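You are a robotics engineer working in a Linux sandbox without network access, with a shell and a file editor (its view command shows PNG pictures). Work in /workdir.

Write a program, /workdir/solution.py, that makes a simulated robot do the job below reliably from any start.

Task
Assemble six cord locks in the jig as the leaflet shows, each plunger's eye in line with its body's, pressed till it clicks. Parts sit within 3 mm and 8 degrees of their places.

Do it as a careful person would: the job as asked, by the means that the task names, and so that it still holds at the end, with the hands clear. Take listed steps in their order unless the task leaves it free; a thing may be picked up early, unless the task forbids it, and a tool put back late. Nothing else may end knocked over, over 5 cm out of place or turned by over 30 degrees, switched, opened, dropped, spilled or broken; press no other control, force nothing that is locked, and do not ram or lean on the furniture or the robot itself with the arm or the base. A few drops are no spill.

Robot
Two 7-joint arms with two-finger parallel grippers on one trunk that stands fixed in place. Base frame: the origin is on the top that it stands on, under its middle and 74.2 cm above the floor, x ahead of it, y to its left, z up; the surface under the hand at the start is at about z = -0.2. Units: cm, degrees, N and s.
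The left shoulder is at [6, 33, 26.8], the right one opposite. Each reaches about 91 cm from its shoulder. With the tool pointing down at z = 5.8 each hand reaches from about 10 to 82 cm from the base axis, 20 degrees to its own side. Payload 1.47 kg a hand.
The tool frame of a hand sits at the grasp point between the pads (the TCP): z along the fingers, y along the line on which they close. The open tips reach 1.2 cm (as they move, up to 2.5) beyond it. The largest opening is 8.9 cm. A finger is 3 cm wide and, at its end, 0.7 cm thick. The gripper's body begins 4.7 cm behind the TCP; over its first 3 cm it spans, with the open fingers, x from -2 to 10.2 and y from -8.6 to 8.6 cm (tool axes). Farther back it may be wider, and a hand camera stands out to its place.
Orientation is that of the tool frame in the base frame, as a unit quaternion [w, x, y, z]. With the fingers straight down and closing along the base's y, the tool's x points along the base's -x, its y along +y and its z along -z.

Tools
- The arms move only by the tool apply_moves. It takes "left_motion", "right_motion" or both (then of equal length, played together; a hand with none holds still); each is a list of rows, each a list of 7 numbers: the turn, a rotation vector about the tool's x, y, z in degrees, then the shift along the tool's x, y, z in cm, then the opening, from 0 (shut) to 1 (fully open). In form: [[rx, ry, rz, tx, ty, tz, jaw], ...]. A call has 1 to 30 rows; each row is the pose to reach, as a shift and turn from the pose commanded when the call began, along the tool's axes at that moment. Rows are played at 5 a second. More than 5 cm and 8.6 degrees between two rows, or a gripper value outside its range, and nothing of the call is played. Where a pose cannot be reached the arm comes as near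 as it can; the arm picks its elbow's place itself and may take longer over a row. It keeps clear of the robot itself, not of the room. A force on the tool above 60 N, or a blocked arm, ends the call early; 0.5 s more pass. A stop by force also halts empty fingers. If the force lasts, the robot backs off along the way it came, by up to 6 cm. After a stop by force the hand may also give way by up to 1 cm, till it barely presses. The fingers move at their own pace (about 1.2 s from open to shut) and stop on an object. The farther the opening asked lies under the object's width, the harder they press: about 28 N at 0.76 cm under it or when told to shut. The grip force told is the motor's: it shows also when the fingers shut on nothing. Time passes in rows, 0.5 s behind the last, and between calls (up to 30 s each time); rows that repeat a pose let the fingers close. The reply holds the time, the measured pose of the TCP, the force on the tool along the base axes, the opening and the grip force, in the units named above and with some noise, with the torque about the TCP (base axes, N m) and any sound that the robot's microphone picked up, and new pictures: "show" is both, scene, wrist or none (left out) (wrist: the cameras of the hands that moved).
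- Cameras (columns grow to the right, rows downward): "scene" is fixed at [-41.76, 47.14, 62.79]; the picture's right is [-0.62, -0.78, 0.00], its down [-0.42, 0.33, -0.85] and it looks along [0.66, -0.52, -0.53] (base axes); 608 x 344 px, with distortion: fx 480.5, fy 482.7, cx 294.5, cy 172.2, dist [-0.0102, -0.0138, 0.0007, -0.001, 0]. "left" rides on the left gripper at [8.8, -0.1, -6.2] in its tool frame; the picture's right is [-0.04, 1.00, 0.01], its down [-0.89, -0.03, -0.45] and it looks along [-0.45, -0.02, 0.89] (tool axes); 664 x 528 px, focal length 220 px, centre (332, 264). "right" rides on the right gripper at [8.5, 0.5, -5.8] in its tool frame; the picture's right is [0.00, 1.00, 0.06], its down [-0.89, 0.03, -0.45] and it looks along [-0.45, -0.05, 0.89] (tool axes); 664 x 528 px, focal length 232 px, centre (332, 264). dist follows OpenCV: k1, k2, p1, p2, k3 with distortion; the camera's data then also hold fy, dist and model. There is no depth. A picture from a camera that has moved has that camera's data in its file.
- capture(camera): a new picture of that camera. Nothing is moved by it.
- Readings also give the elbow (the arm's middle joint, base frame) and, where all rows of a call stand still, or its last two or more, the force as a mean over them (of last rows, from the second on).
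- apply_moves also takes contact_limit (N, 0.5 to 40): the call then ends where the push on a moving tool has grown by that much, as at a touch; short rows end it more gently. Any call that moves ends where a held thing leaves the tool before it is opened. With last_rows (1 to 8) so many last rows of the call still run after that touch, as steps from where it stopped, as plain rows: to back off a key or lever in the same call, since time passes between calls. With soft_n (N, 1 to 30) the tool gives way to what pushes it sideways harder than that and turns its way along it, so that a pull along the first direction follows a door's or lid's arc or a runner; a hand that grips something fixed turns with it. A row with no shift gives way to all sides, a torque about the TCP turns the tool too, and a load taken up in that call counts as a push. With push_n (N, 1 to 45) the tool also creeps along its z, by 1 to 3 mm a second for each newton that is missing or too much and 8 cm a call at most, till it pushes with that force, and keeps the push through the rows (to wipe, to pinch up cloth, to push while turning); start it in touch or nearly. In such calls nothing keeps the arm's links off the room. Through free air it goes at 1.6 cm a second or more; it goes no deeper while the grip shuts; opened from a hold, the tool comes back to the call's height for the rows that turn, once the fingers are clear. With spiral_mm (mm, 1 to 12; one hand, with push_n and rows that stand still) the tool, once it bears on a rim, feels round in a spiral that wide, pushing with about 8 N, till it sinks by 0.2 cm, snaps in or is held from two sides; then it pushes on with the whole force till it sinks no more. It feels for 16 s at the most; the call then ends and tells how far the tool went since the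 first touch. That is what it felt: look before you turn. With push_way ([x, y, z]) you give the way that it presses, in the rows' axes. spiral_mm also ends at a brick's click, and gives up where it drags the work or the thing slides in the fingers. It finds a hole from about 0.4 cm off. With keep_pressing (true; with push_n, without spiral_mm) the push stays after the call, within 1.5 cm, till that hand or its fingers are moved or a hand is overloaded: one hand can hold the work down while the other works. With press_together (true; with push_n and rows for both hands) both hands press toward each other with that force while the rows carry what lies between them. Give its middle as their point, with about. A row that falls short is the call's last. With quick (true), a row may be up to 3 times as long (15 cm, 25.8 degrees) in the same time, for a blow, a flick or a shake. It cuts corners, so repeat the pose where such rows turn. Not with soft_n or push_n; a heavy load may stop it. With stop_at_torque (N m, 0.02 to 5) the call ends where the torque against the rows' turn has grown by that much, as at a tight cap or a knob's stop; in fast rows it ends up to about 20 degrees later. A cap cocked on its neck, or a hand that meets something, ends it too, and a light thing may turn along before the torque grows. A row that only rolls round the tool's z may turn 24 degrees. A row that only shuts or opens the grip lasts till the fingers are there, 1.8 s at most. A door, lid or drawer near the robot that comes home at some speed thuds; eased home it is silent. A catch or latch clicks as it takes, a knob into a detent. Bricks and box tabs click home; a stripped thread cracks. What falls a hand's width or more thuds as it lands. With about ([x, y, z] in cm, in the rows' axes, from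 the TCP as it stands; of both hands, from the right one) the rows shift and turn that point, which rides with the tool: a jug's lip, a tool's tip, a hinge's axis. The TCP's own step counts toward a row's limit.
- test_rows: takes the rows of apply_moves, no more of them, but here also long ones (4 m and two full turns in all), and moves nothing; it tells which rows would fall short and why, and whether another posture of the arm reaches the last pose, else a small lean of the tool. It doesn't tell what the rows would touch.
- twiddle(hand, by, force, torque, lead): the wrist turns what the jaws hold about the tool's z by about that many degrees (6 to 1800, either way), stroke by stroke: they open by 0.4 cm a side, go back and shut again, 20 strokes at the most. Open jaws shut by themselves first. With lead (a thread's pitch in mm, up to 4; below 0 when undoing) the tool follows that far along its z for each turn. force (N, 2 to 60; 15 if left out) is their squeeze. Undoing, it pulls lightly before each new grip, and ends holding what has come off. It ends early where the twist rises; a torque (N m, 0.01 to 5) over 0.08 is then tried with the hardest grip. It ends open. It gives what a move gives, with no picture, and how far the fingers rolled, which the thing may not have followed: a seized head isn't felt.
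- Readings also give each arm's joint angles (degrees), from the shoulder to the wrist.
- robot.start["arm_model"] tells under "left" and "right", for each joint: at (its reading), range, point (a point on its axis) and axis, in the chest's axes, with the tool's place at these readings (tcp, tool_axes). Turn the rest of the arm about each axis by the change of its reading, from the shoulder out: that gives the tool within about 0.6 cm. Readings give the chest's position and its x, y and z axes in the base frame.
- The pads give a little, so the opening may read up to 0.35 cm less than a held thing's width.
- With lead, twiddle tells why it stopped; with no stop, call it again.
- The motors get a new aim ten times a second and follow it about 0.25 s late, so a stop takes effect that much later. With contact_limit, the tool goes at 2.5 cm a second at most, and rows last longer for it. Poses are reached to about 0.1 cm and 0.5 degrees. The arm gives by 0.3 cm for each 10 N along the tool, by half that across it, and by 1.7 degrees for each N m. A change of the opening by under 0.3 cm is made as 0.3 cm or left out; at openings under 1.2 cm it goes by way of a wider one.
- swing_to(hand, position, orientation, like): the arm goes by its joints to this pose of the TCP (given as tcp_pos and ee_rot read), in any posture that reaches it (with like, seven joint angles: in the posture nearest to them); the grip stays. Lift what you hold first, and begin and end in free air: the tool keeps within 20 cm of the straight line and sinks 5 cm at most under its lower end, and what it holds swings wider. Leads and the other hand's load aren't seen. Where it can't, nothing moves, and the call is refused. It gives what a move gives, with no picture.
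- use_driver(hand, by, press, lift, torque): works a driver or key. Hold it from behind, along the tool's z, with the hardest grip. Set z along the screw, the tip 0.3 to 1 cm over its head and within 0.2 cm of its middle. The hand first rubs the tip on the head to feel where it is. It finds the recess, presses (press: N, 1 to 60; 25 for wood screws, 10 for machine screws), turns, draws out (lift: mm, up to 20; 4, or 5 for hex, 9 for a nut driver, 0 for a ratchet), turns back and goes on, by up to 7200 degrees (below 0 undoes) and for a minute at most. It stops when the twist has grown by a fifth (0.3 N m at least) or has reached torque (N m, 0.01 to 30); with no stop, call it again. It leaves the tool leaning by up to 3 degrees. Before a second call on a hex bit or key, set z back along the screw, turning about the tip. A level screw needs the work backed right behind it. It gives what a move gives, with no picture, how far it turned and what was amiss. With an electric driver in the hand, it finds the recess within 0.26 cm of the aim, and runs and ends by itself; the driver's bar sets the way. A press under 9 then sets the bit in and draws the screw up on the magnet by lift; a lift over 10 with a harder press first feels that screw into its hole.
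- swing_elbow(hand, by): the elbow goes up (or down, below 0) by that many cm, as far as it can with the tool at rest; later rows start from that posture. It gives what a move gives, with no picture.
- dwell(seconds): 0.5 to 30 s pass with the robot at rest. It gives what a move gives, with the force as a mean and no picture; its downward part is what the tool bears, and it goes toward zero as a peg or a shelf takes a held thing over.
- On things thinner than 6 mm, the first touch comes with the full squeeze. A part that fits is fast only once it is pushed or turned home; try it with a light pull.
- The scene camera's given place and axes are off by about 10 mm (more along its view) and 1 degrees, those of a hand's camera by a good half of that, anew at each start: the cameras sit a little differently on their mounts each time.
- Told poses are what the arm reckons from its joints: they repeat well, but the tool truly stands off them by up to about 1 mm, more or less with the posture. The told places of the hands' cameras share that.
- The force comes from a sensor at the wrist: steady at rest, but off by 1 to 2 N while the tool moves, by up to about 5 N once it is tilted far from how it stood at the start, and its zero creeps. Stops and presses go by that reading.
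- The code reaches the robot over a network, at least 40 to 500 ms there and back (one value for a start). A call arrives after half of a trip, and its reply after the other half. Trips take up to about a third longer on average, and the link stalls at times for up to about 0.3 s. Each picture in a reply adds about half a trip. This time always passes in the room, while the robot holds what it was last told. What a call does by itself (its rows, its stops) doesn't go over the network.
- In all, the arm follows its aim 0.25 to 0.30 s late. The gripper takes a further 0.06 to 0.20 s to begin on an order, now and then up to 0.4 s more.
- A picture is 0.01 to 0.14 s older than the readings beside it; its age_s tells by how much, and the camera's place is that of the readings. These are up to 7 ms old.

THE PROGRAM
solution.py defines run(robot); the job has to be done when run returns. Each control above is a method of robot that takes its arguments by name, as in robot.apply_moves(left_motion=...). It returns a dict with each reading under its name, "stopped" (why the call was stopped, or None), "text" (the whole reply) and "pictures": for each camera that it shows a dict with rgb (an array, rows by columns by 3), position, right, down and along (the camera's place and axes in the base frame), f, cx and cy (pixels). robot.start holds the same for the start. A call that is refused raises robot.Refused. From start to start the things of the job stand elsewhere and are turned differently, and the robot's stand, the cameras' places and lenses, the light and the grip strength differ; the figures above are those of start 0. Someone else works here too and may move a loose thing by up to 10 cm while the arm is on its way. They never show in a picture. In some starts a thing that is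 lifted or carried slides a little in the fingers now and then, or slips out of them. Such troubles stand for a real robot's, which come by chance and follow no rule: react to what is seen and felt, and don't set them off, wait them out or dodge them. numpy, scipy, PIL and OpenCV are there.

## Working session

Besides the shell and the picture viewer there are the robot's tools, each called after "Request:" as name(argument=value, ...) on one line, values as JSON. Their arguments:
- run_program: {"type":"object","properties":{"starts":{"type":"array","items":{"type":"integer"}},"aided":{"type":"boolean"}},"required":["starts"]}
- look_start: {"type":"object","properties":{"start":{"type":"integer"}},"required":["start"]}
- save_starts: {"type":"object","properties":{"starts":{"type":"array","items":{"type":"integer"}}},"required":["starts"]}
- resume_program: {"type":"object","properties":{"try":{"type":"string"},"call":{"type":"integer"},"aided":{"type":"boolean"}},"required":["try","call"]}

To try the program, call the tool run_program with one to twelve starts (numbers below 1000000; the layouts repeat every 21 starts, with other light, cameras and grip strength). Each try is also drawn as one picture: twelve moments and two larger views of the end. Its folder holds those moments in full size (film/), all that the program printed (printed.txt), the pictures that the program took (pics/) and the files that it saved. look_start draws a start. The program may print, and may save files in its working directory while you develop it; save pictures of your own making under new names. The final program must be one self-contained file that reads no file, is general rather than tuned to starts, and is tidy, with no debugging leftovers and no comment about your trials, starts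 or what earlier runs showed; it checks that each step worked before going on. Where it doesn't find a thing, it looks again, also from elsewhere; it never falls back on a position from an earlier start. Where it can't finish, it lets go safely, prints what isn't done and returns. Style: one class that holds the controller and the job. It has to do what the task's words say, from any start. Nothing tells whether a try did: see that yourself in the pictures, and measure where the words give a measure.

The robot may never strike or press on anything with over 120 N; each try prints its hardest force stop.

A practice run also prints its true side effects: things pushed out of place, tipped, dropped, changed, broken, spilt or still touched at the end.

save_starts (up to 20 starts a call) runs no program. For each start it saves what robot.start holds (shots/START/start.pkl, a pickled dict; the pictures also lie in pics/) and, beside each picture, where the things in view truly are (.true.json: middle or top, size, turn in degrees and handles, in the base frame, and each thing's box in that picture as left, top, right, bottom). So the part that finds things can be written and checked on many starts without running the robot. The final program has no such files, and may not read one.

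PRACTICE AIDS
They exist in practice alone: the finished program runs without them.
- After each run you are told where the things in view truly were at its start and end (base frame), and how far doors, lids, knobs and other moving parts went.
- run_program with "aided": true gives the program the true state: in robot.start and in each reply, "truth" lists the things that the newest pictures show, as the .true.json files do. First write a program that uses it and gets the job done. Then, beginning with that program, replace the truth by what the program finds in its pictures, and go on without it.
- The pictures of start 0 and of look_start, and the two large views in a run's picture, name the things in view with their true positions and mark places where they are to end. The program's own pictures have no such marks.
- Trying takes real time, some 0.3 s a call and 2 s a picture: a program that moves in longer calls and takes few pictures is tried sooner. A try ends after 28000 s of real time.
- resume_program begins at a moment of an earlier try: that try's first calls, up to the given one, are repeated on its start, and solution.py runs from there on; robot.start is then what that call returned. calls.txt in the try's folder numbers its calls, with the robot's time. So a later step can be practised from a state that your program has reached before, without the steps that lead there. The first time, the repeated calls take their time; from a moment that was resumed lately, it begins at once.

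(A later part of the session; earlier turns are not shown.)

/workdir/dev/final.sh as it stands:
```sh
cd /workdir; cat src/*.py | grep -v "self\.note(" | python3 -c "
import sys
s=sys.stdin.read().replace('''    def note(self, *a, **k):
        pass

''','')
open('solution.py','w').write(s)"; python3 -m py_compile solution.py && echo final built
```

```bash
cd /workdir && sh dev/final.sh && awk 'length>120' solution.py | wc -l; grep -n -i "note(\|truth\|pickle\|open(" solution.py; cp solution.py dev/final_v5.py; cat dev/verify.py; python3 dev/verify.py 052 /tmp/v1.png 52514,30.4,-9.3,35.2,-27.8 53562,25.1,7.4,21.2,-11.3 54604,28.4,-18.2,31.1,-36.0 56700,23.5,21.3,25.1,2.7 57751,27.5,11.1,30.3,-8.1; python3 dev/verify.py 052 /tmp/v2.png 58802,28.7,9.7,31.2,-8.6 59853,26.9,15.8,27.8,-2.7 60905,27.6,6.6,28.1,-12.9 61956,16.1,16.6,20.3,-2.7 63007,25.6,8.7,27.3,-9.4
```

```text
final built
0
import sys, glob, json, cv2, numpy as np
def cam(p):
    j = json.load(open(p[:-4] + '.json')); return j
def virtual(p, target, right, f, size):
    """re-aim the picture at a target, with the picture's right along a given direction"""
    j = cam(p); R = np.array([j['right'], j['down'], j['along']]); eye = np.array(j['position'])
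    z = target - eye; z /= np.linalg.norm(z); x = right - z * (right @ z); x /= np.linalg.norm(x); y = np.cross(z, x)
    u, v = np.meshgrid(np.arange(size[0]) - size[0] / 2, np.arange(size[1]) - size[1] / 2)
    d = (u[..., None] * x + v[..., None] * y + f * z) @ R.T
    px = np.float32(d[..., :2] / d[..., 2:].clip(1e-3) * j['f'] + [j['cx'], j['cy']])
    return cv2.remap(cv2.imread(p), px, None, cv2.INTER_CUBIC)
def plane(p, origin, x, y, size, step):
    j = cam(p); R = np.array([j['right'], j['down'], j['along']]); eye = np.array(j['position'])
    u, v = np.meshgrid(np.arange(size[0]) - size[0] / 2, np.arange(size[1]) - size[1] / 2)
    d = (origin + step * (u[..., None] * x + v[..., None] * y) - eye) @ R.T
    px = np.float32(d[..., :2] / d[..., 2:].clip(1e-3) * j['f'] + [j['cx'], j['cy']])
    return cv2.remap(cv2.imread(p), px, None, cv2.INTER_CUBIC)
run, out = sys.argv[1], sys.argv[2]; rows = []
for spec in sys.argv[3:]:
    s, *n = spec.split(','); a, b = np.array([*map(float, n[:2]), 2.0]), np.array([*map(float, n[2:]), 2.0])
    P = sorted((p for p in glob.glob(f'runs/{run}_start{s}/pics/*.png') if 'scene' not in p), key=lambda p: int(p.split('/')[-1].split('_')[0]))
    P = [p for p in P if not p.split('/')[-1].startswith('000')]
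    x = (b - a) / np.linalg.norm(b - a); back = np.cross([0, 0, 1], x)
    best = max(P[4:16], key=lambda p: (lambda im: np.mean((im.min(2) > 0.75 * im.max(2)) & (im.max(2) > 110)))(cv2.imread(p)[:330].astype(float)) * (np.dot(cam(p)['right'], x) > 0.3))
    sheet = cv2.imread(best)[20:340]
    def shows(p, q):
        j = cam(p); d = np.array([j['right'], j['down'], j['along']]) @ (q - j['position'])
        u, v = d[:2] / max(d[2], 1e-3) * j['f']
        return d[2] > 3 and abs(u) < 300 and -235 < v < 20 and np.linalg.norm(d) < 24
    first = next(p for p in P[::-1] if shows(p, a) and shows(p, (a + b) / 2))
    end = np.vstack([plane(p, (a + b) / 2, x, -back, (664, 160), 0.045) for p in (first, P[-2])])
    cv2.putText(sheet, s, (5, 25), 0, 0.9, (0, 255, 0), 2)
    rows.append(np.hstack([sheet, end]))
cv2.imwrite(out, np.vstack(rows))
```

View /tmp/v1.png

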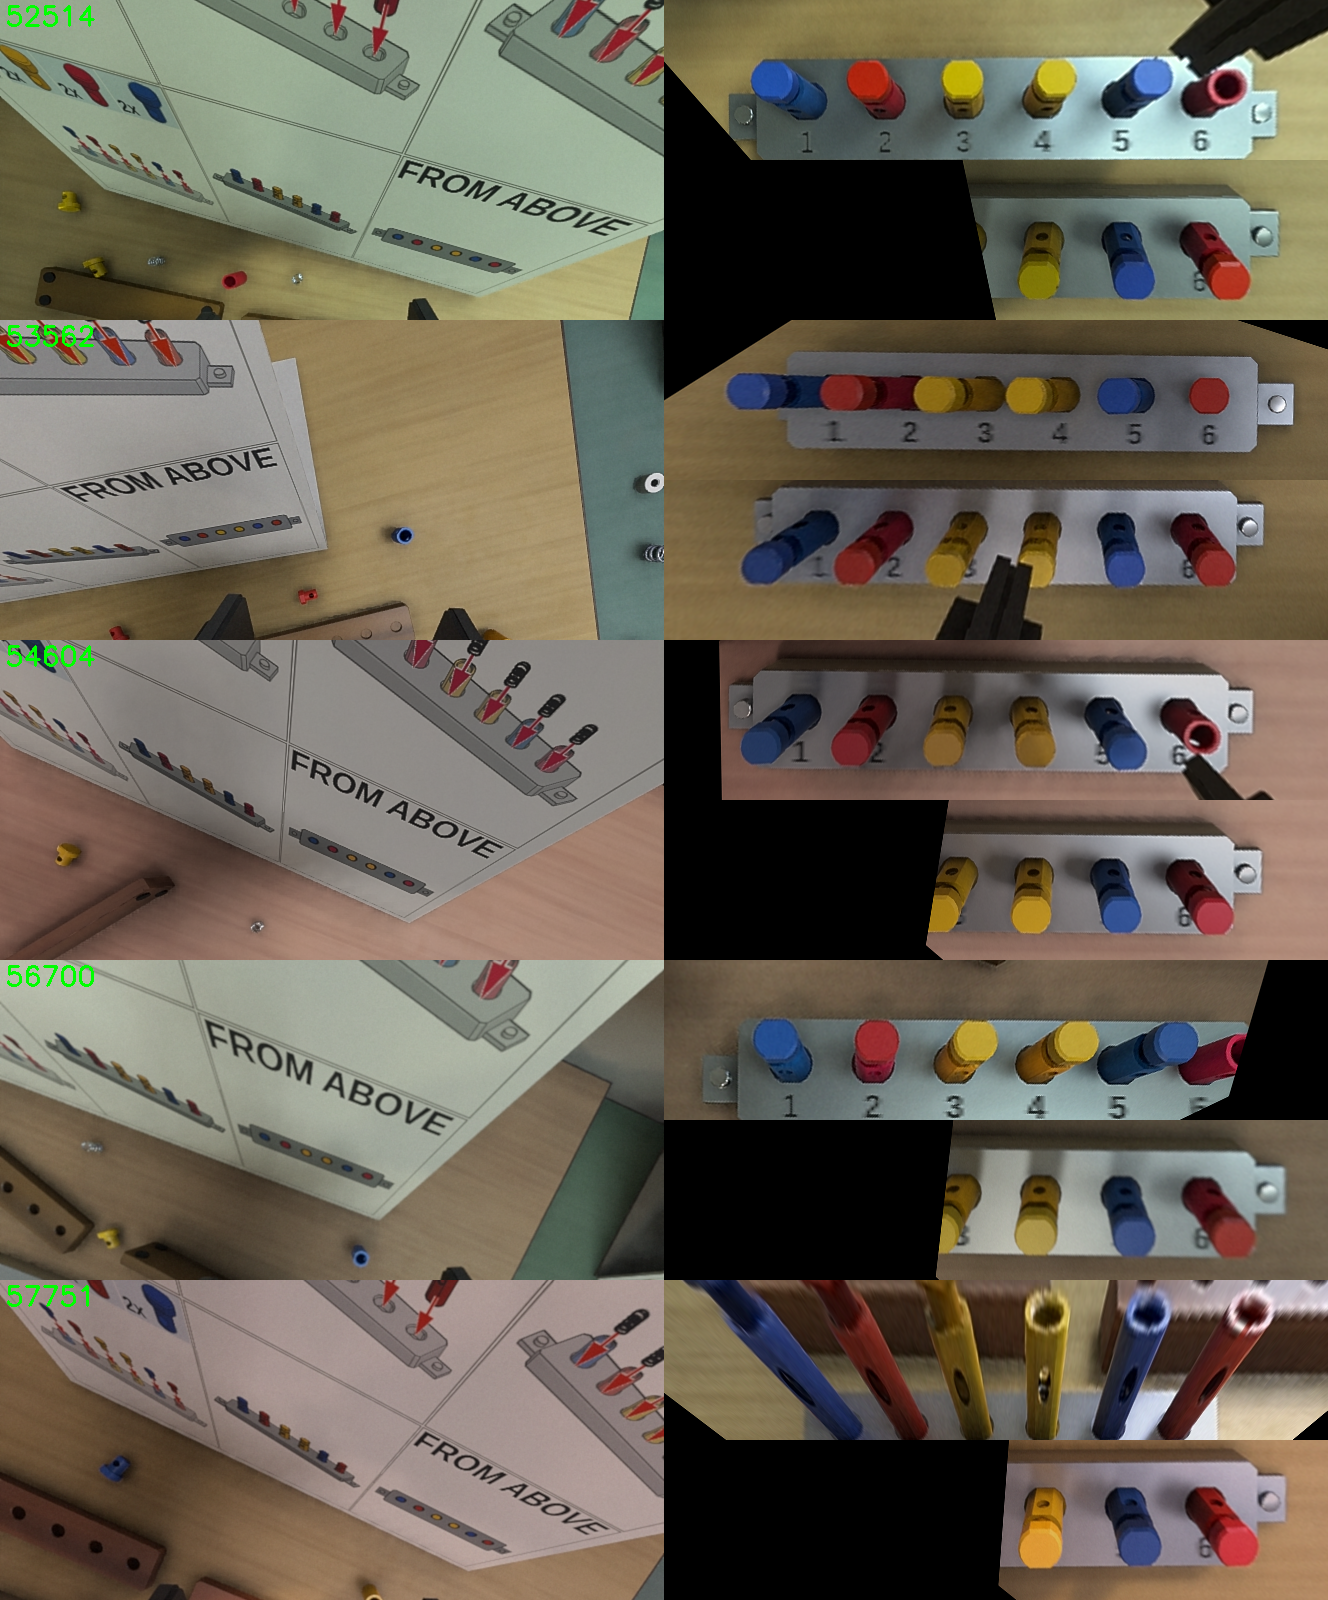

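View /tmp/v2.png

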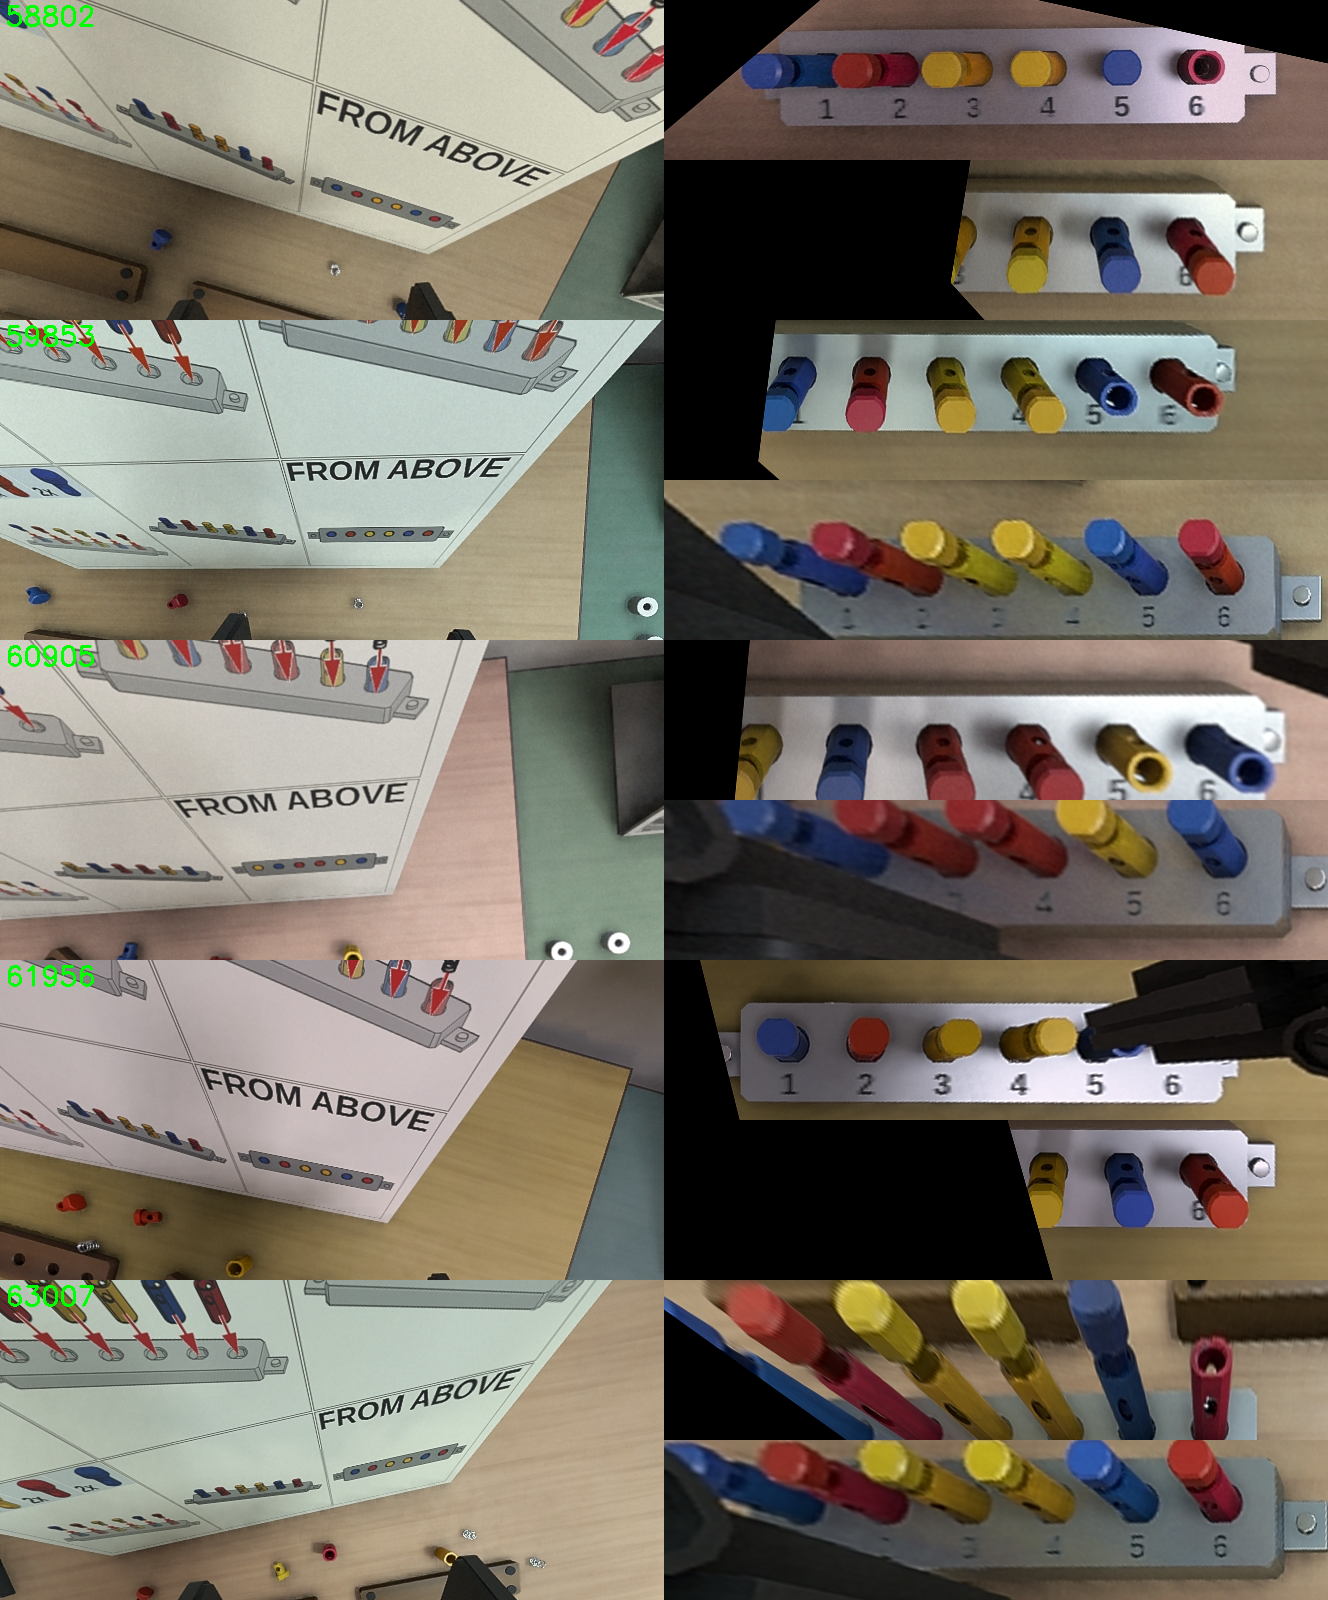

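Request:
run_program(starts=[74567,64058,65109,66160,67211,68263,69315,70366,71418,72469,73520])

```text
start 74567: the program ran to its end; ended at 1785 s after 838 calls; force stops 0; side effects: none; picture: runs/054_start74567/film.png
truly, at the start (base frame, cm): cord lock body middle [14.8, -18.8, 1.2], turned -139.0 degrees; small spring middle [45.6, 8.5, 0.5], turned 101.0 degrees; cord lock body middle [38.3, -28.0, 1.2], turned 121.0 degrees; small spring middle [36.3, -17.0, 0.5], turned 80.0 degrees; cord lock body middle [42.9, -0.8, 1.2], turned 127.0 degrees; small spring middle [39.9, -14.9, 0.5], turned 39.0 degrees; cord lock body middle [26.6, -21.7, 1.2], turned 121.0 degrees; small spring middle [18.0, -14.3, 0.5], turned -93.0 degrees; cord lock body middle [9.7, -11.3, 1.2], turned -125.0 degrees; small spring middle [31.5, -2.1, 0.5], turned -101.0 degrees; cord lock body middle [0.8, -17.2, 1.2], turned 54.0 degrees; small spring middle [33.7, -30.1, 0.5], turned -28.0 degrees; loose plunger middle [49.1, 1.9, 0.6], turned 2.0 degrees; loose plunger middle [19.5, -30.0, 0.6], turned -77.0 degrees; loose plunger middle [20.2, 0.1, 0.6], turned -77.0 degrees; loose plunger middle [19.9, -23.4, 0.6], turned -62.0 degrees
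truly, at the end (base frame, cm): cord lock body middle [27.7, -0.9, 1.8], turned 75.0 degrees; cord lock body middle [26.7, -4.6, 1.8], turned 75.0 degrees; cord lock body middle [25.6, -8.5, 1.8], turned 75.0 degrees; cord lock body middle [24.7, -12.3, 1.8], turned -105.0 degrees; cord lock body middle [23.6, -16.2, 1.8], turned -104.0 degrees; loose plunger middle [24.7, -12.3, 3.2], turned 75.0 degrees; loose plunger middle [27.7, -0.9, 3.2], turned -106.0 degrees; loose plunger middle [26.7, -4.6, 3.2], turned 75.0 degrees; loose plunger middle [25.6, -8.5, 3.2], turned -106.0 degrees; loose plunger middle [28.6, 2.9, 3.2], turned 75.0 degrees; loose plunger middle [23.6, -16.2, 3.2], turned -105.0 degrees
Mishap: no body was found for nest 6
Done: the yellow cord lock in nest 1.
Done: the blue cord lock in nest 2.
Done: the red cord lock in nest 3.
Done: the red cord lock in nest 4.
Done: the yellow cord lock in nest 5.
Done: the blue cord lock in nest 6.

start 64058: the program ran to its end; ended at 1973 s after 922 calls; force stops 0; side effects: none; picture: runs/054_start64058/film.png
truly, at the start (base frame, cm): cord lock body middle [25.0, -22.5, 1.0], turned -94.0 degrees; small spring middle [31.8, 7.7, 0.3], turned 129.0 degrees; cord lock body middle [46.0, 4.5, 1.0], turned 116.0 degrees; small spring middle [27.2, -33.3, 0.3], turned 99.0 degrees; cord lock body middle [41.7, -9.3, 1.0], turned -50.0 degrees; small spring middle [30.0, -21.8, 0.3], turned 36.0 degrees; cord lock body middle [27.9, -24.8, 1.0], turned -131.0 degrees; small spring middle [41.0, 1.4, 0.3], turned -107.0 degrees; cord lock body middle [7.8, -20.6, 1.0], turned -173.0 degrees; small spring middle [36.8, -29.7, 0.3], turned 135.0 degrees; cord lock body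 middle [21.9, 3.7, 1.0], turned -115.0 degrees; loose plunger middle [17.6, 1.7, 0.4], turned -102.0 degrees; loose plunger middle [14.7, -3.5, 0.4], turned -175.0 degrees; loose plunger middle [18.5, 10.4, 0.4], turned -26.0 degrees; loose plunger middle [45.0, 16.2, 0.4], turned -27.0 degrees; loose plunger middle [25.7, 18.6, 0.4], turned -83.0 degrees
truly, at the end (base frame, cm): cord lock body middle [26.7, -5.1, 1.7], turned -95.0 degrees; cord lock body middle [27.0, -1.1, 1.7], turned -94.0 degrees; loose plunger middle [27.0, -1.1, 3.0], turned -94.0 degrees; loose plunger middle [26.7, -5.1, 3.0], turned -96.0 degrees
Mishap: the part slipped out of the fingers
Mishap: the part slipped out of the fingers
Mishap: the part slipped out of the fingers
Mishap: the part slipped out of the fingers
Mishap: the spring is not where it was
Mishap: the spring is not where it was
Mishap: the fingers did not close on the spring
Done: the yellow cord lock in nest 1.
Done: the blue cord lock in nest 2.
Done: the red cord lock in nest 3.
Done: the red cord lock in nest 4.
Done: the yellow cord lock in nest 5.
Done: the blue cord lock in nest 6.

start 65109: the program ran to its end; ended at 1644 s after 758 calls; force stops 0; side effects: none; picture: runs/054_start65109/film.png
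truly, at the start (base frame, cm): cord lock body middle [17.4, 12.9, 1.0], turned -86.0 degrees; small spring middle [20.0, -1.0, 0.3], turned 3.0 degrees; cord lock body middle [30.5, -5.5, 1.0], turned 14.0 degrees; small spring middle [35.6, 16.4, 0.3], turned -133.0 degrees; cord lock body middle [19.8, -6.1, 1.0], turned 48.0 degrees; small spring middle [31.2, -20.0, 0.3], turned -20.0 degrees; cord lock body middle [20.1, -29.5, 1.0], turned 32.0 degrees; small spring middle [29.1, -10.1, 0.1], turned -112.0 degrees; cord lock body middle [37.8, -23.8, 1.0], turned -80.0 degrees; small spring middle [31.4, -9.8, 0.3], turned 29.0 degrees; cord lock body middle [27.5, 5.5, 1.0], turned 156.0 degrees; small spring middle [41.5, 3.4, 0.3], turned -135.0 degrees; loose plunger middle [10.0, 3.3, 0.3], turned 170.0 degrees; loose plunger middle [18.9, 30.2, 0.3], turned 135.0 degrees; loose plunger middle [27.0, -9.0, 0.3], turned -84.0 degrees; loose plunger middle [24.9, -12.0, 0.3], turned -115.0 degrees
truly, at the end (base frame, cm): cord lock body middle [24.4, 2.7, 1.6], turned 101.0 degrees; loose plunger middle [24.4, 2.7, 3.0], turned -81.0 degrees; loose plunger middle [25.1, -1.4, 3.0], turned -80.0 degrees
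Mishap: the part slipped out of the fingers
Mishap: the arm found no free way
Mishap: the part slipped out of the fingers
Done: the blue cord lock in nest 1.
Done: the red cord lock in nest 2.
Done: the yellow cord lock in nest 3.
Done: the yellow cord lock in nest 4.
Done: the blue cord lock in nest 5.
Done: the red cord lock in nest 6.

start 66160: the program ran to its end; ended at 1588 s after 662 calls; force stops 0; side effects: none; picture: runs/054_start66160/film.png
truly, at the start (base frame, cm): cord lock body middle [24.6, -17.5, 0.9], turned -92.0 degrees; small spring middle [21.7, -13.4, 0.2], turned 121.0 degrees; cord lock body middle [23.0, -25.6, 0.9], turned 70.0 degrees; cord lock body middle [15.6, 15.9, 0.9], turned 71.0 degrees; small spring middle [41.1, -1.2, 0.2], turned 166.0 degrees; cord lock body middle [9.9, -15.0, 0.9], turned 158.0 degrees; small spring middle [29.2, 2.4, 0.2], turned 0.0 degrees; cord lock body middle [20.2, -9.6, 0.9], turned 89.0 degrees; small spring middle [16.0, 0.1, 0.2], turned -136.0 degrees; cord lock body middle [8.0, -11.4, 0.9], turned 98.0 degrees; small spring middle [17.7, -6.0, 0.2], turned -56.0 degrees; loose plunger middle [31.3, -10.8, 0.2], turned -98.0 degrees; loose plunger middle [19.4, 30.5, 0.2], turned -53.0 degrees; loose plunger middle [12.2, 4.0, 0.2], turned 107.0 degrees; loose plunger middle [30.4, 12.9, 0.2], turned -48.0 degrees; loose plunger middle [20.7, 10.3, 0.2], turned -40.0 degrees
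truly, at the end (base frame, cm): cord lock body middle [25.0, 4.2, 1.5], turned 92.0 degrees; cord lock body middle [25.1, 0.2, 1.5], turned -88.0 degrees; cord lock body middle [24.8, 12.1, 1.5], turned -89.0 degrees; cord lock body middle [24.9, 8.1, 1.5], turned 92.0 degrees; cord lock body middle [24.5, 20.0, 1.5], turned 92.0 degrees; cord lock body middle [24.7, 16.1, 1.5], turned 92.0 degrees; loose plunger middle [24.5, 20.0, 2.8], turned -88.0 degrees; loose plunger middle [24.7, 16.1, 2.8], turned -88.0 degrees; loose plunger middle [24.9, 8.1, 2.8], turned 92.0 degrees; loose plunger middle [24.8, 12.1, 2.8], turned 91.0 degrees; loose plunger middle [25.0, 4.2, 2.8], turned -89.0 degrees; loose plunger middle [25.1, 0.2, 2.8], turned -86.0 degrees
Done: the blue cord lock in nest 1.
Done: the red cord lock in nest 2.
Done: the yellow cord lock in nest 3.
Done: the yellow cord lock in nest 4.
Done: the blue cord lock in nest 5.
Done: the red cord lock in nest 6.

start 67211: the program ran to its end; ended at 1866 s after 846 calls; force stops 0; side effects: none; picture: runs/054_start67211/film.png
truly, at the start (base frame, cm): cord lock body middle [41.1, -30.2, 0.6], turned -131.0 degrees; small spring middle [13.8, -1.0, -0.1], turned 148.0 degrees; cord lock body middle [40.8, -14.8, 0.6], turned 167.0 degrees; small spring middle [41.9, 22.2, -0.1], turned -20.0 degrees; cord lock body middle [24.2, -20.8, 0.6], turned -80.0 degrees; small spring middle [32.0, -34.8, -0.1], turned 139.0 degrees; cord lock body middle [15.9, -29.4, 0.6], turned 39.0 degrees; small spring middle [44.7, 0.5, -0.1], turned 89.0 degrees; cord lock body middle [32.2, -6.5, 0.6], turned 71.0 degrees; small spring middle [42.2, -5.7, -0.1], turned -4.0 degrees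; loose plunger middle [24.6, -25.7, 0.0], turned 78.0 degrees; loose plunger middle [31.1, 20.9, 0.0], turned -178.0 degrees; loose plunger middle [46.1, 6.2, 0.0], turned 121.0 degrees; loose plunger middle [20.0, -17.1, 0.0], turned -53.0 degrees; loose plunger middle [48.8, 21.2, 0.0], turned -29.0 degrees; leaflet middle [58.8, -6.8, 12.3], turned -96.0 degrees
truly, at the end (base frame, cm): cord lock body middle [26.9, -7.2, 1.2], turned -102.0 degrees; cord lock body middle [29.0, 3.7, 1.2], turned -101.0 degrees; cord lock body middle [28.3, 0.1, 1.2], turned -101.0 degrees; cord lock body middle [27.6, -3.6, 1.2], turned -100.0 degrees; cord lock body middle [29.7, 7.4, 1.2], turned 79.0 degrees; cord lock body middle [26.2, -10.9, 1.2], turned 79.0 degrees; loose plunger middle [29.7, 7.4, 2.4], turned 79.0 degrees; loose plunger middle [29.0, 3.7, 2.4], turned -101.0 degrees; loose plunger middle [28.3, 0.1, 2.4], turned 79.0 degrees; loose plunger middle [27.6, -3.6, 2.4], turned -101.0 degrees; loose plunger middle [26.9, -7.2, 2.4], turned -101.0 degrees; loose plunger middle [26.2, -10.9, 2.4], turned -101.0 degrees
Mishap: the body is not where it was
Mishap: the part slipped out of the fingers
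Done: the blue cord lock in nest 1.
Done: the red cord lock in nest 2.
Done: the yellow cord lock in nest 3.
Done: the yellow cord lock in nest 4.
Done: the blue cord lock in nest 5.
Done: the red cord lock in nest 6.

start 68263: the program ran to its end; ended at 1816 s after 788 calls; force stops 0; side effects: none; picture: runs/054_start68263/film.png
truly, at the start (base frame, cm): cord lock body middle [8.2, -11.4, 1.2], turned 149.0 degrees; small spring middle [30.8, 2.7, 0.5], turned -55.0 degrees; cord lock body middle [27.2, 6.4, 1.2], turned -90.0 degrees; small spring middle [28.7, 1.7, 0.3], turned -92.0 degrees; cord lock body middle [24.9, -12.9, 1.2], turned -7.0 degrees; small spring middle [36.2, -23.6, 0.5], turned 82.0 degrees; cord lock body middle [38.7, -8.7, 1.2], turned 28.0 degrees; small spring middle [19.4, 5.4, 0.5], turned -73.0 degrees; cord lock body middle [17.7, -20.2, 1.2], turned -38.0 degrees; small spring middle [20.5, -4.5, 0.5], turned 145.0 degrees; cord lock body middle [23.0, -27.1, 1.2], turned 12.0 degrees; loose plunger middle [25.0, 36.5, 0.5], turned -33.0 degrees; loose plunger middle [38.5, -18.0, 0.6], turned -36.0 degrees; loose plunger middle [14.3, 17.1, 0.5], turned 122.0 degrees; loose plunger middle [14.0, 11.3, 0.5], turned -36.0 degrees; loose plunger middle [39.5, 16.9, 0.5], turned 30.0 degrees
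truly, at the end (base frame, cm): cord lock body middle [23.6, 20.2, 1.8], turned -90.0 degrees; cord lock body middle [23.5, 0.2, 1.8], turned -90.0 degrees; cord lock body middle [23.5, 12.2, 1.8], turned 89.0 degrees; cord lock body middle [23.5, 16.2, 1.8], turned -90.0 degrees; loose plunger middle [23.5, 4.1, 3.2], turned -90.0 degrees; loose plunger middle [23.5, 0.2, 3.2], turned 90.0 degrees; loose plunger middle [23.5, 12.2, 3.2], turned -91.0 degrees; loose plunger middle [23.5, 8.2, 3.2], turned -90.0 degrees; loose plunger middle [23.6, 20.2, 3.2], turned -90.0 degrees; loose plunger middle [23.5, 16.2, 3.2], turned 89.0 degrees
Mishap: the body is not where it was
Done: the yellow cord lock in nest 1.
Done: the blue cord lock in nest 2.
Done: the red cord lock in nest 3.
Done: the red cord lock in nest 4.
Done: the yellow cord lock in nest 5.
Done: the blue cord lock in nest 6.

start 69315: the program ran to its end; ended at 2527 s after 1251 calls; force stops 0; side effects: none; picture: runs/054_start69315/film.png
truly, at the start (base frame, cm): cord lock body middle [49.8, -69.7, 0.2], turned -123.0 degrees; small spring middle [54.5, -43.5, -0.4], turned -166.0 degrees; cord lock body middle [39.6, -39.7, 0.2], turned -86.0 degrees; small spring middle [42.1, -11.4, -0.4], turned -80.0 degrees; cord lock body middle [45.4, -58.5, 0.2], turned -5.0 degrees; small spring middle [34.8, -11.8, -0.4], turned -73.0 degrees; cord lock body middle [50.6, -17.0, 0.2], turned -135.0 degrees; cord lock body middle [40.8, -50.8, 0.2], turned 173.0 degrees; cord lock body middle [43.2, -43.9, 0.2], turned 109.0 degrees; small spring middle [36.0, -36.1, -0.4], turned 25.0 degrees; loose plunger middle [26.3, -18.6, -0.3], turned -98.0 degrees; loose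 plunger middle [34.8, -30.7, -0.3], turned 152.0 degrees; loose plunger middle [39.7, -20.3, -0.3], turned 21.0 degrees; loose plunger middle [31.1, -44.7, -0.3], turned -74.0 degrees; loose plunger middle [49.0, -31.7, -0.3], turned 49.0 degrees; loose plunger middle [34.8, -6.5, -0.3], turned 11.0 degrees
truly, at the end (base frame, cm): cord lock body middle [44.5, -36.5, 0.8], turned 126.0 degrees; cord lock body middle [38.4, -27.8, 0.8], turned -55.0 degrees; small spring middle [46.6, -39.4, 0.4], turned 170.0 degrees; cord lock body middle [42.5, -33.6, 0.8], turned 125.0 degrees; small spring middle [40.4, -30.7, 0.4], turned -96.0 degrees; cord lock body middle [40.4, -30.7, 0.8], turned 120.0 degrees; cord lock body middle [36.3, -24.9, 0.8], turned -55.0 degrees; cord lock body middle [46.6, -39.3, 0.8], turned 126.0 degrees; loose plunger middle [44.5, -36.5, 2.0], turned -54.0 degrees; loose plunger middle [46.6, -39.3, 2.0], turned 124.0 degrees; loose plunger middle [42.5, -33.6, 2.0], turned 124.0 degrees; loose plunger middle [40.5, -30.6, 2.5], turned 122.0 degrees; loose plunger middle [36.3, -24.9, 2.0], turned -54.0 degrees; loose plunger middle [38.4, -27.8, 2.0], turned -54.0 degrees
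Mishap: the part slipped out of the fingers
Mishap: the plunger is not seen in nest 3
Mishap: the plunger is not seen in nest 3
Mishap: the plunger is not seen in nest 3
Mishap: the plunger is not seen in nest 3
Mishap: the plunger is not seen in nest 3
Mishap: the plunger is not seen in nest 3
Mishap: the plunger is not seen in nest 3
Mishap: the plunger is not seen in nest 3
Mishap: the part slipped out of the fingers
Mishap: the plunger is not where it was
Mishap: the plunger is not seen in nest 3
Mishap: the plunger is not seen in nest 3
Mishap: the plunger is not seen in nest 3
Mishap: the plunger is not seen in nest 3
Mishap: the plunger is not seen in nest 3
Mishap: the plunger is not seen in nest 3
Mishap: the plunger is not seen in nest 3
Done: the blue cord lock in nest 1.
Done: the red cord lock in nest 2.
Not done: nest 3 has no plunger.
Done: the yellow cord lock in nest 4.
Done: the blue cord lock in nest 5.
Done: the red cord lock in nest 6.

start 70366: the program ran to its end; ended at 2066 s after 807 calls; force stops 0; side effects: none; picture: runs/054_start70366/film.png
truly, at the start (base frame, cm): cord lock body middle [31.7, -25.8, 1.0], turned 175.0 degrees; cord lock body middle [9.2, 5.3, 1.0], turned -124.0 degrees; cord lock body middle [1.4, -20.6, 1.0], turned 70.0 degrees; cord lock body middle [1.0, -7.9, 1.0], turned -145.0 degrees; cord lock body middle [23.8, -24.7, 1.0], turned -59.0 degrees; small spring middle [38.1, -0.6, 0.3], turned -68.0 degrees; cord lock body middle [35.8, -25.4, 1.0], turned -68.0 degrees; loose plunger middle [28.2, 20.7, 0.3], turned 108.0 degrees; loose plunger middle [40.5, 25.1, 0.3], turned -50.0 degrees; loose plunger middle [25.5, 27.2, 0.3], turned 122.0 degrees; loose plunger middle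 [27.6, 5.0, 0.3], turned -82.0 degrees; loose plunger middle [46.7, 12.3, 0.3], turned 88.0 degrees; loose plunger middle [9.3, 15.5, 0.3], turned 171.0 degrees; leaflet middle [53.0, -11.3, 12.1], turned -101.0 degrees; spring rack middle [31.7, -11.7, 0.4], turned -95.0 degrees; plunger rack middle [33.9, 13.2, 0.4], turned -95.0 degrees
truly, at the end (base frame, cm): cord lock body middle [23.2, 0.5, 1.6], turned -95.0 degrees; loose plunger middle [24.5, 15.4, 2.8], turned -95.0 degrees; loose plunger middle [22.8, -3.3, 2.8], turned -96.0 degrees; loose plunger middle [23.8, 8.0, 2.8], turned -97.0 degrees; loose plunger middle [23.5, 4.2, 2.8], turned -96.0 degrees; loose plunger middle [23.2, 0.5, 2.8], turned -95.0 degrees; loose plunger middle [24.1, 11.7, 2.8], turned 85.0 degrees
Mishap: the spring is not where it was
Done: the blue cord lock in nest 1.
Done: the red cord lock in nest 2.
Done: the yellow cord lock in nest 3.
Done: the yellow cord lock in nest 4.
Done: the blue cord lock in nest 5.
Done: the red cord lock in nest 6.

start 71418: the program ran to its end; ended at 1464 s after 660 calls; force stops 0; side effects: none; picture: runs/054_start71418/film.png
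truly, at the start (base frame, cm): cord lock body middle [18.8, 2.6, 0.8], turned -180.0 degrees; small spring middle [30.2, 1.0, 0.2], turned -55.0 degrees; cord lock body middle [38.5, -25.0, 0.8], turned 85.0 degrees; small spring middle [29.5, -17.0, 0.2], turned 27.0 degrees; cord lock body middle [40.9, -13.3, 0.8], turned -85.0 degrees; small spring middle [16.6, -2.7, 0.2], turned 82.0 degrees; cord lock body middle [35.1, -0.8, 0.8], turned -35.0 degrees; cord lock body middle [19.1, -24.7, 0.8], turned 160.0 degrees; small spring middle [36.1, -30.8, 0.2], turned 162.0 degrees; loose plunger middle [31.1, 6.4, 0.2], turned -154.0 degrees; loose plunger middle [42.7, 3.8, 0.2], turned 32.0 degrees; loose plunger middle [15.1, 9.1, 0.2], turned 59.0 degrees; loose plunger middle [43.3, -9.7, 0.2], turned -32.0 degrees; loose plunger middle [31.8, 13.8, 0.2], turned -84.0 degrees; leaflet middle [57.6, -6.0, 13.0], turned -93.0 degrees; plunger rack middle [35.2, 12.0, 0.2], turned -91.0 degrees
truly, at the end (base frame, cm): cord lock body middle [25.6, 13.1, 1.4], turned -91.0 degrees; cord lock body middle [25.6, 9.6, 1.4], turned 89.0 degrees; cord lock body middle [25.5, 2.3, 1.4], turned -90.0 degrees; cord lock body middle [25.6, 5.9, 1.4], turned -91.0 degrees; cord lock body middle [25.5, -1.3, 1.4], turned 89.0 degrees; cord lock body middle [25.4, -5.0, 1.4], turned 89.0 degrees; loose plunger middle [25.5, -1.3, 2.6], turned -88.0 degrees; loose plunger middle [25.6, 9.6, 2.6], turned 90.0 degrees; loose plunger middle [25.5, 2.3, 2.6], turned -92.0 degrees; loose plunger middle [25.6, 5.9, 2.6], turned -93.0 degrees; loose plunger middle [25.6, 13.1, 2.6], turned -90.0 degrees; loose plunger middle [25.4, -5.0, 2.6], turned -91.0 degrees
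Done: the blue cord lock in nest 1.
Done: the red cord lock in nest 2.
Done: the yellow cord lock in nest 3.
Done: the yellow cord lock in nest 4.
Done: the blue cord lock in nest 5.
Done: the red cord lock in nest 6.

start 72469: the program ran to its end; ended at 1577 s after 750 calls; force stops 0; side effects: none; picture: runs/054_start72469/film.png
truly, at the start (base frame, cm): cord lock body middle [26.9, -11.7, 1.1], turned 99.0 degrees; small spring middle [30.7, 29.6, 0.5], turned -56.0 degrees; cord lock body middle [31.9, 17.5, 1.1], turned 10.0 degrees; cord lock body middle [18.2, 9.3, 1.1], turned 45.0 degrees; small spring middle [30.5, -9.1, 0.5], turned -20.0 degrees; cord lock body middle [12.5, -3.0, 1.1], turned -153.0 degrees; small spring middle [35.9, 7.3, 0.5], turned 70.0 degrees; cord lock body middle [36.1, -31.9, 1.1], turned 96.0 degrees; small spring middle [39.6, -22.4, 0.5], turned -141.0 degrees; cord lock body middle [25.1, 5.5, 1.1], turned 108.0 degrees; small spring middle [45.6, 1.4, 0.5], turned -28.0 degrees; loose plunger middle [37.1, -26.5, 0.5], turned -62.0 degrees; loose plunger middle [34.3, -12.3, 0.5], turned -169.0 degrees; loose plunger middle [34.2, -0.5, 0.5], turned 28.0 degrees; loose plunger middle [45.3, 24.4, 0.5], turned -65.0 degrees; loose plunger middle [23.4, 12.7, 0.5], turned -178.0 degrees
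truly, at the end (base frame, cm): cord lock body middle [27.4, 18.9, 1.8], turned 97.0 degrees; cord lock body middle [28.0, 15.0, 1.8], turned 98.0 degrees; cord lock body middle [28.5, 10.9, 1.8], turned 98.0 degrees; cord lock body middle [29.1, 6.9, 1.8], turned -82.0 degrees; cord lock body middle [29.6, 2.8, 1.8], turned 98.0 degrees; cord lock body middle [30.1, -1.2, 1.8], turned -82.0 degrees; loose plunger middle [27.4, 18.9, 3.2], turned -82.0 degrees; loose plunger middle [30.1, -1.2, 3.2], turned -82.0 degrees; loose plunger middle [29.1, 6.9, 3.2], turned -82.0 degrees; loose plunger middle [28.5, 10.9, 3.2], turned -80.0 degrees; loose plunger middle [29.6, 2.8, 3.2], turned -84.0 degrees; loose plunger middle [28.0, 15.0, 3.2], turned -82.0 degrees
Mishap: the body is not where it was
Done: the blue cord lock in nest 1.
Done: the red cord lock in nest 2.
Done: the yellow cord lock in nest 3.
Done: the yellow cord lock in nest 4.
Done: the blue cord lock in nest 5.
Done: the red cord lock in nest 6.

start 73520: the program ran to its end; ended at 1793 s after 790 calls; force stops 0; side effects: none; picture: runs/054_start73520/film.png
truly, at the start (base frame, cm): cord lock body middle [20.1, 10.1, 0.9], turned -64.0 degrees; small spring middle [28.0, -7.5, 0.3], turned 74.0 degrees; cord lock body middle [9.5, 1.1, 0.9], turned -74.0 degrees; small spring middle [30.4, 4.9, 0.3], turned -49.0 degrees; cord lock body middle [18.8, -3.9, 0.9], turned -82.0 degrees; small spring middle [30.1, 1.1, 0.3], turned 113.0 degrees; cord lock body middle [28.3, -27.1, 0.9], turned -2.0 degrees; small spring middle [39.9, -28.5, 0.3], turned -177.0 degrees; cord lock body middle [15.8, -16.4, 0.9], turned 126.0 degrees; small spring middle [41.2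, 19.4, 0.3], turned 125.0 degrees; cord lock body middle [25.8, -10.4, 0.9], turned -18.0 degrees; small spring middle [24.8, -7.7, 0.3], turned 30.0 degrees; loose plunger middle [24.9, -23.5, 0.3], turned -176.0 degrees; loose plunger middle [39.5, 15.9, 0.3], turned -133.0 degrees; loose plunger middle [38.2, 31.8, 0.3], turned 47.0 degrees; loose plunger middle [51.3, 30.1, 0.3], turned -37.0 degrees
truly, at the end (base frame, cm): cord lock body middle [25.4, 3.7, 1.4], turned -94.0 degrees; cord lock body middle [26.1, 14.3, 1.4], turned 86.0 degrees; cord lock body middle [25.9, 10.7, 1.4], turned -94.0 degrees; cord lock body middle [25.6, 7.2, 1.4], turned 86.0 degrees; cord lock body middle [26.3, 17.8, 1.4], turned 86.0 degrees; cord lock body middle [25.2, 0.2, 1.4], turned 87.0 degrees; loose plunger middle [25.4, 3.7, 2.6], turned -92.0 degrees; loose plunger middle [26.1, 14.3, 2.6], turned 86.0 degrees; loose plunger middle [25.9, 10.7, 2.6], turned -93.0 degrees; loose plunger middle [25.6, 7.2, 2.6], turned -91.0 degrees; loose plunger middle [26.3, 17.8, 2.6], turned -94.0 degrees; loose plunger middle [25.2, 0.2, 2.6], turned -93.0 degrees
Mishap: the body is not where it was
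Mishap: the arm found no free way
Done: the blue cord lock in nest 1.
Done: the red cord lock in nest 2.
Done: the yellow cord lock in nest 3.
Done: the yellow cord lock in nest 4.
Done: the blue cord lock in nest 5.
Done: the red cord lock in nest 6.
```

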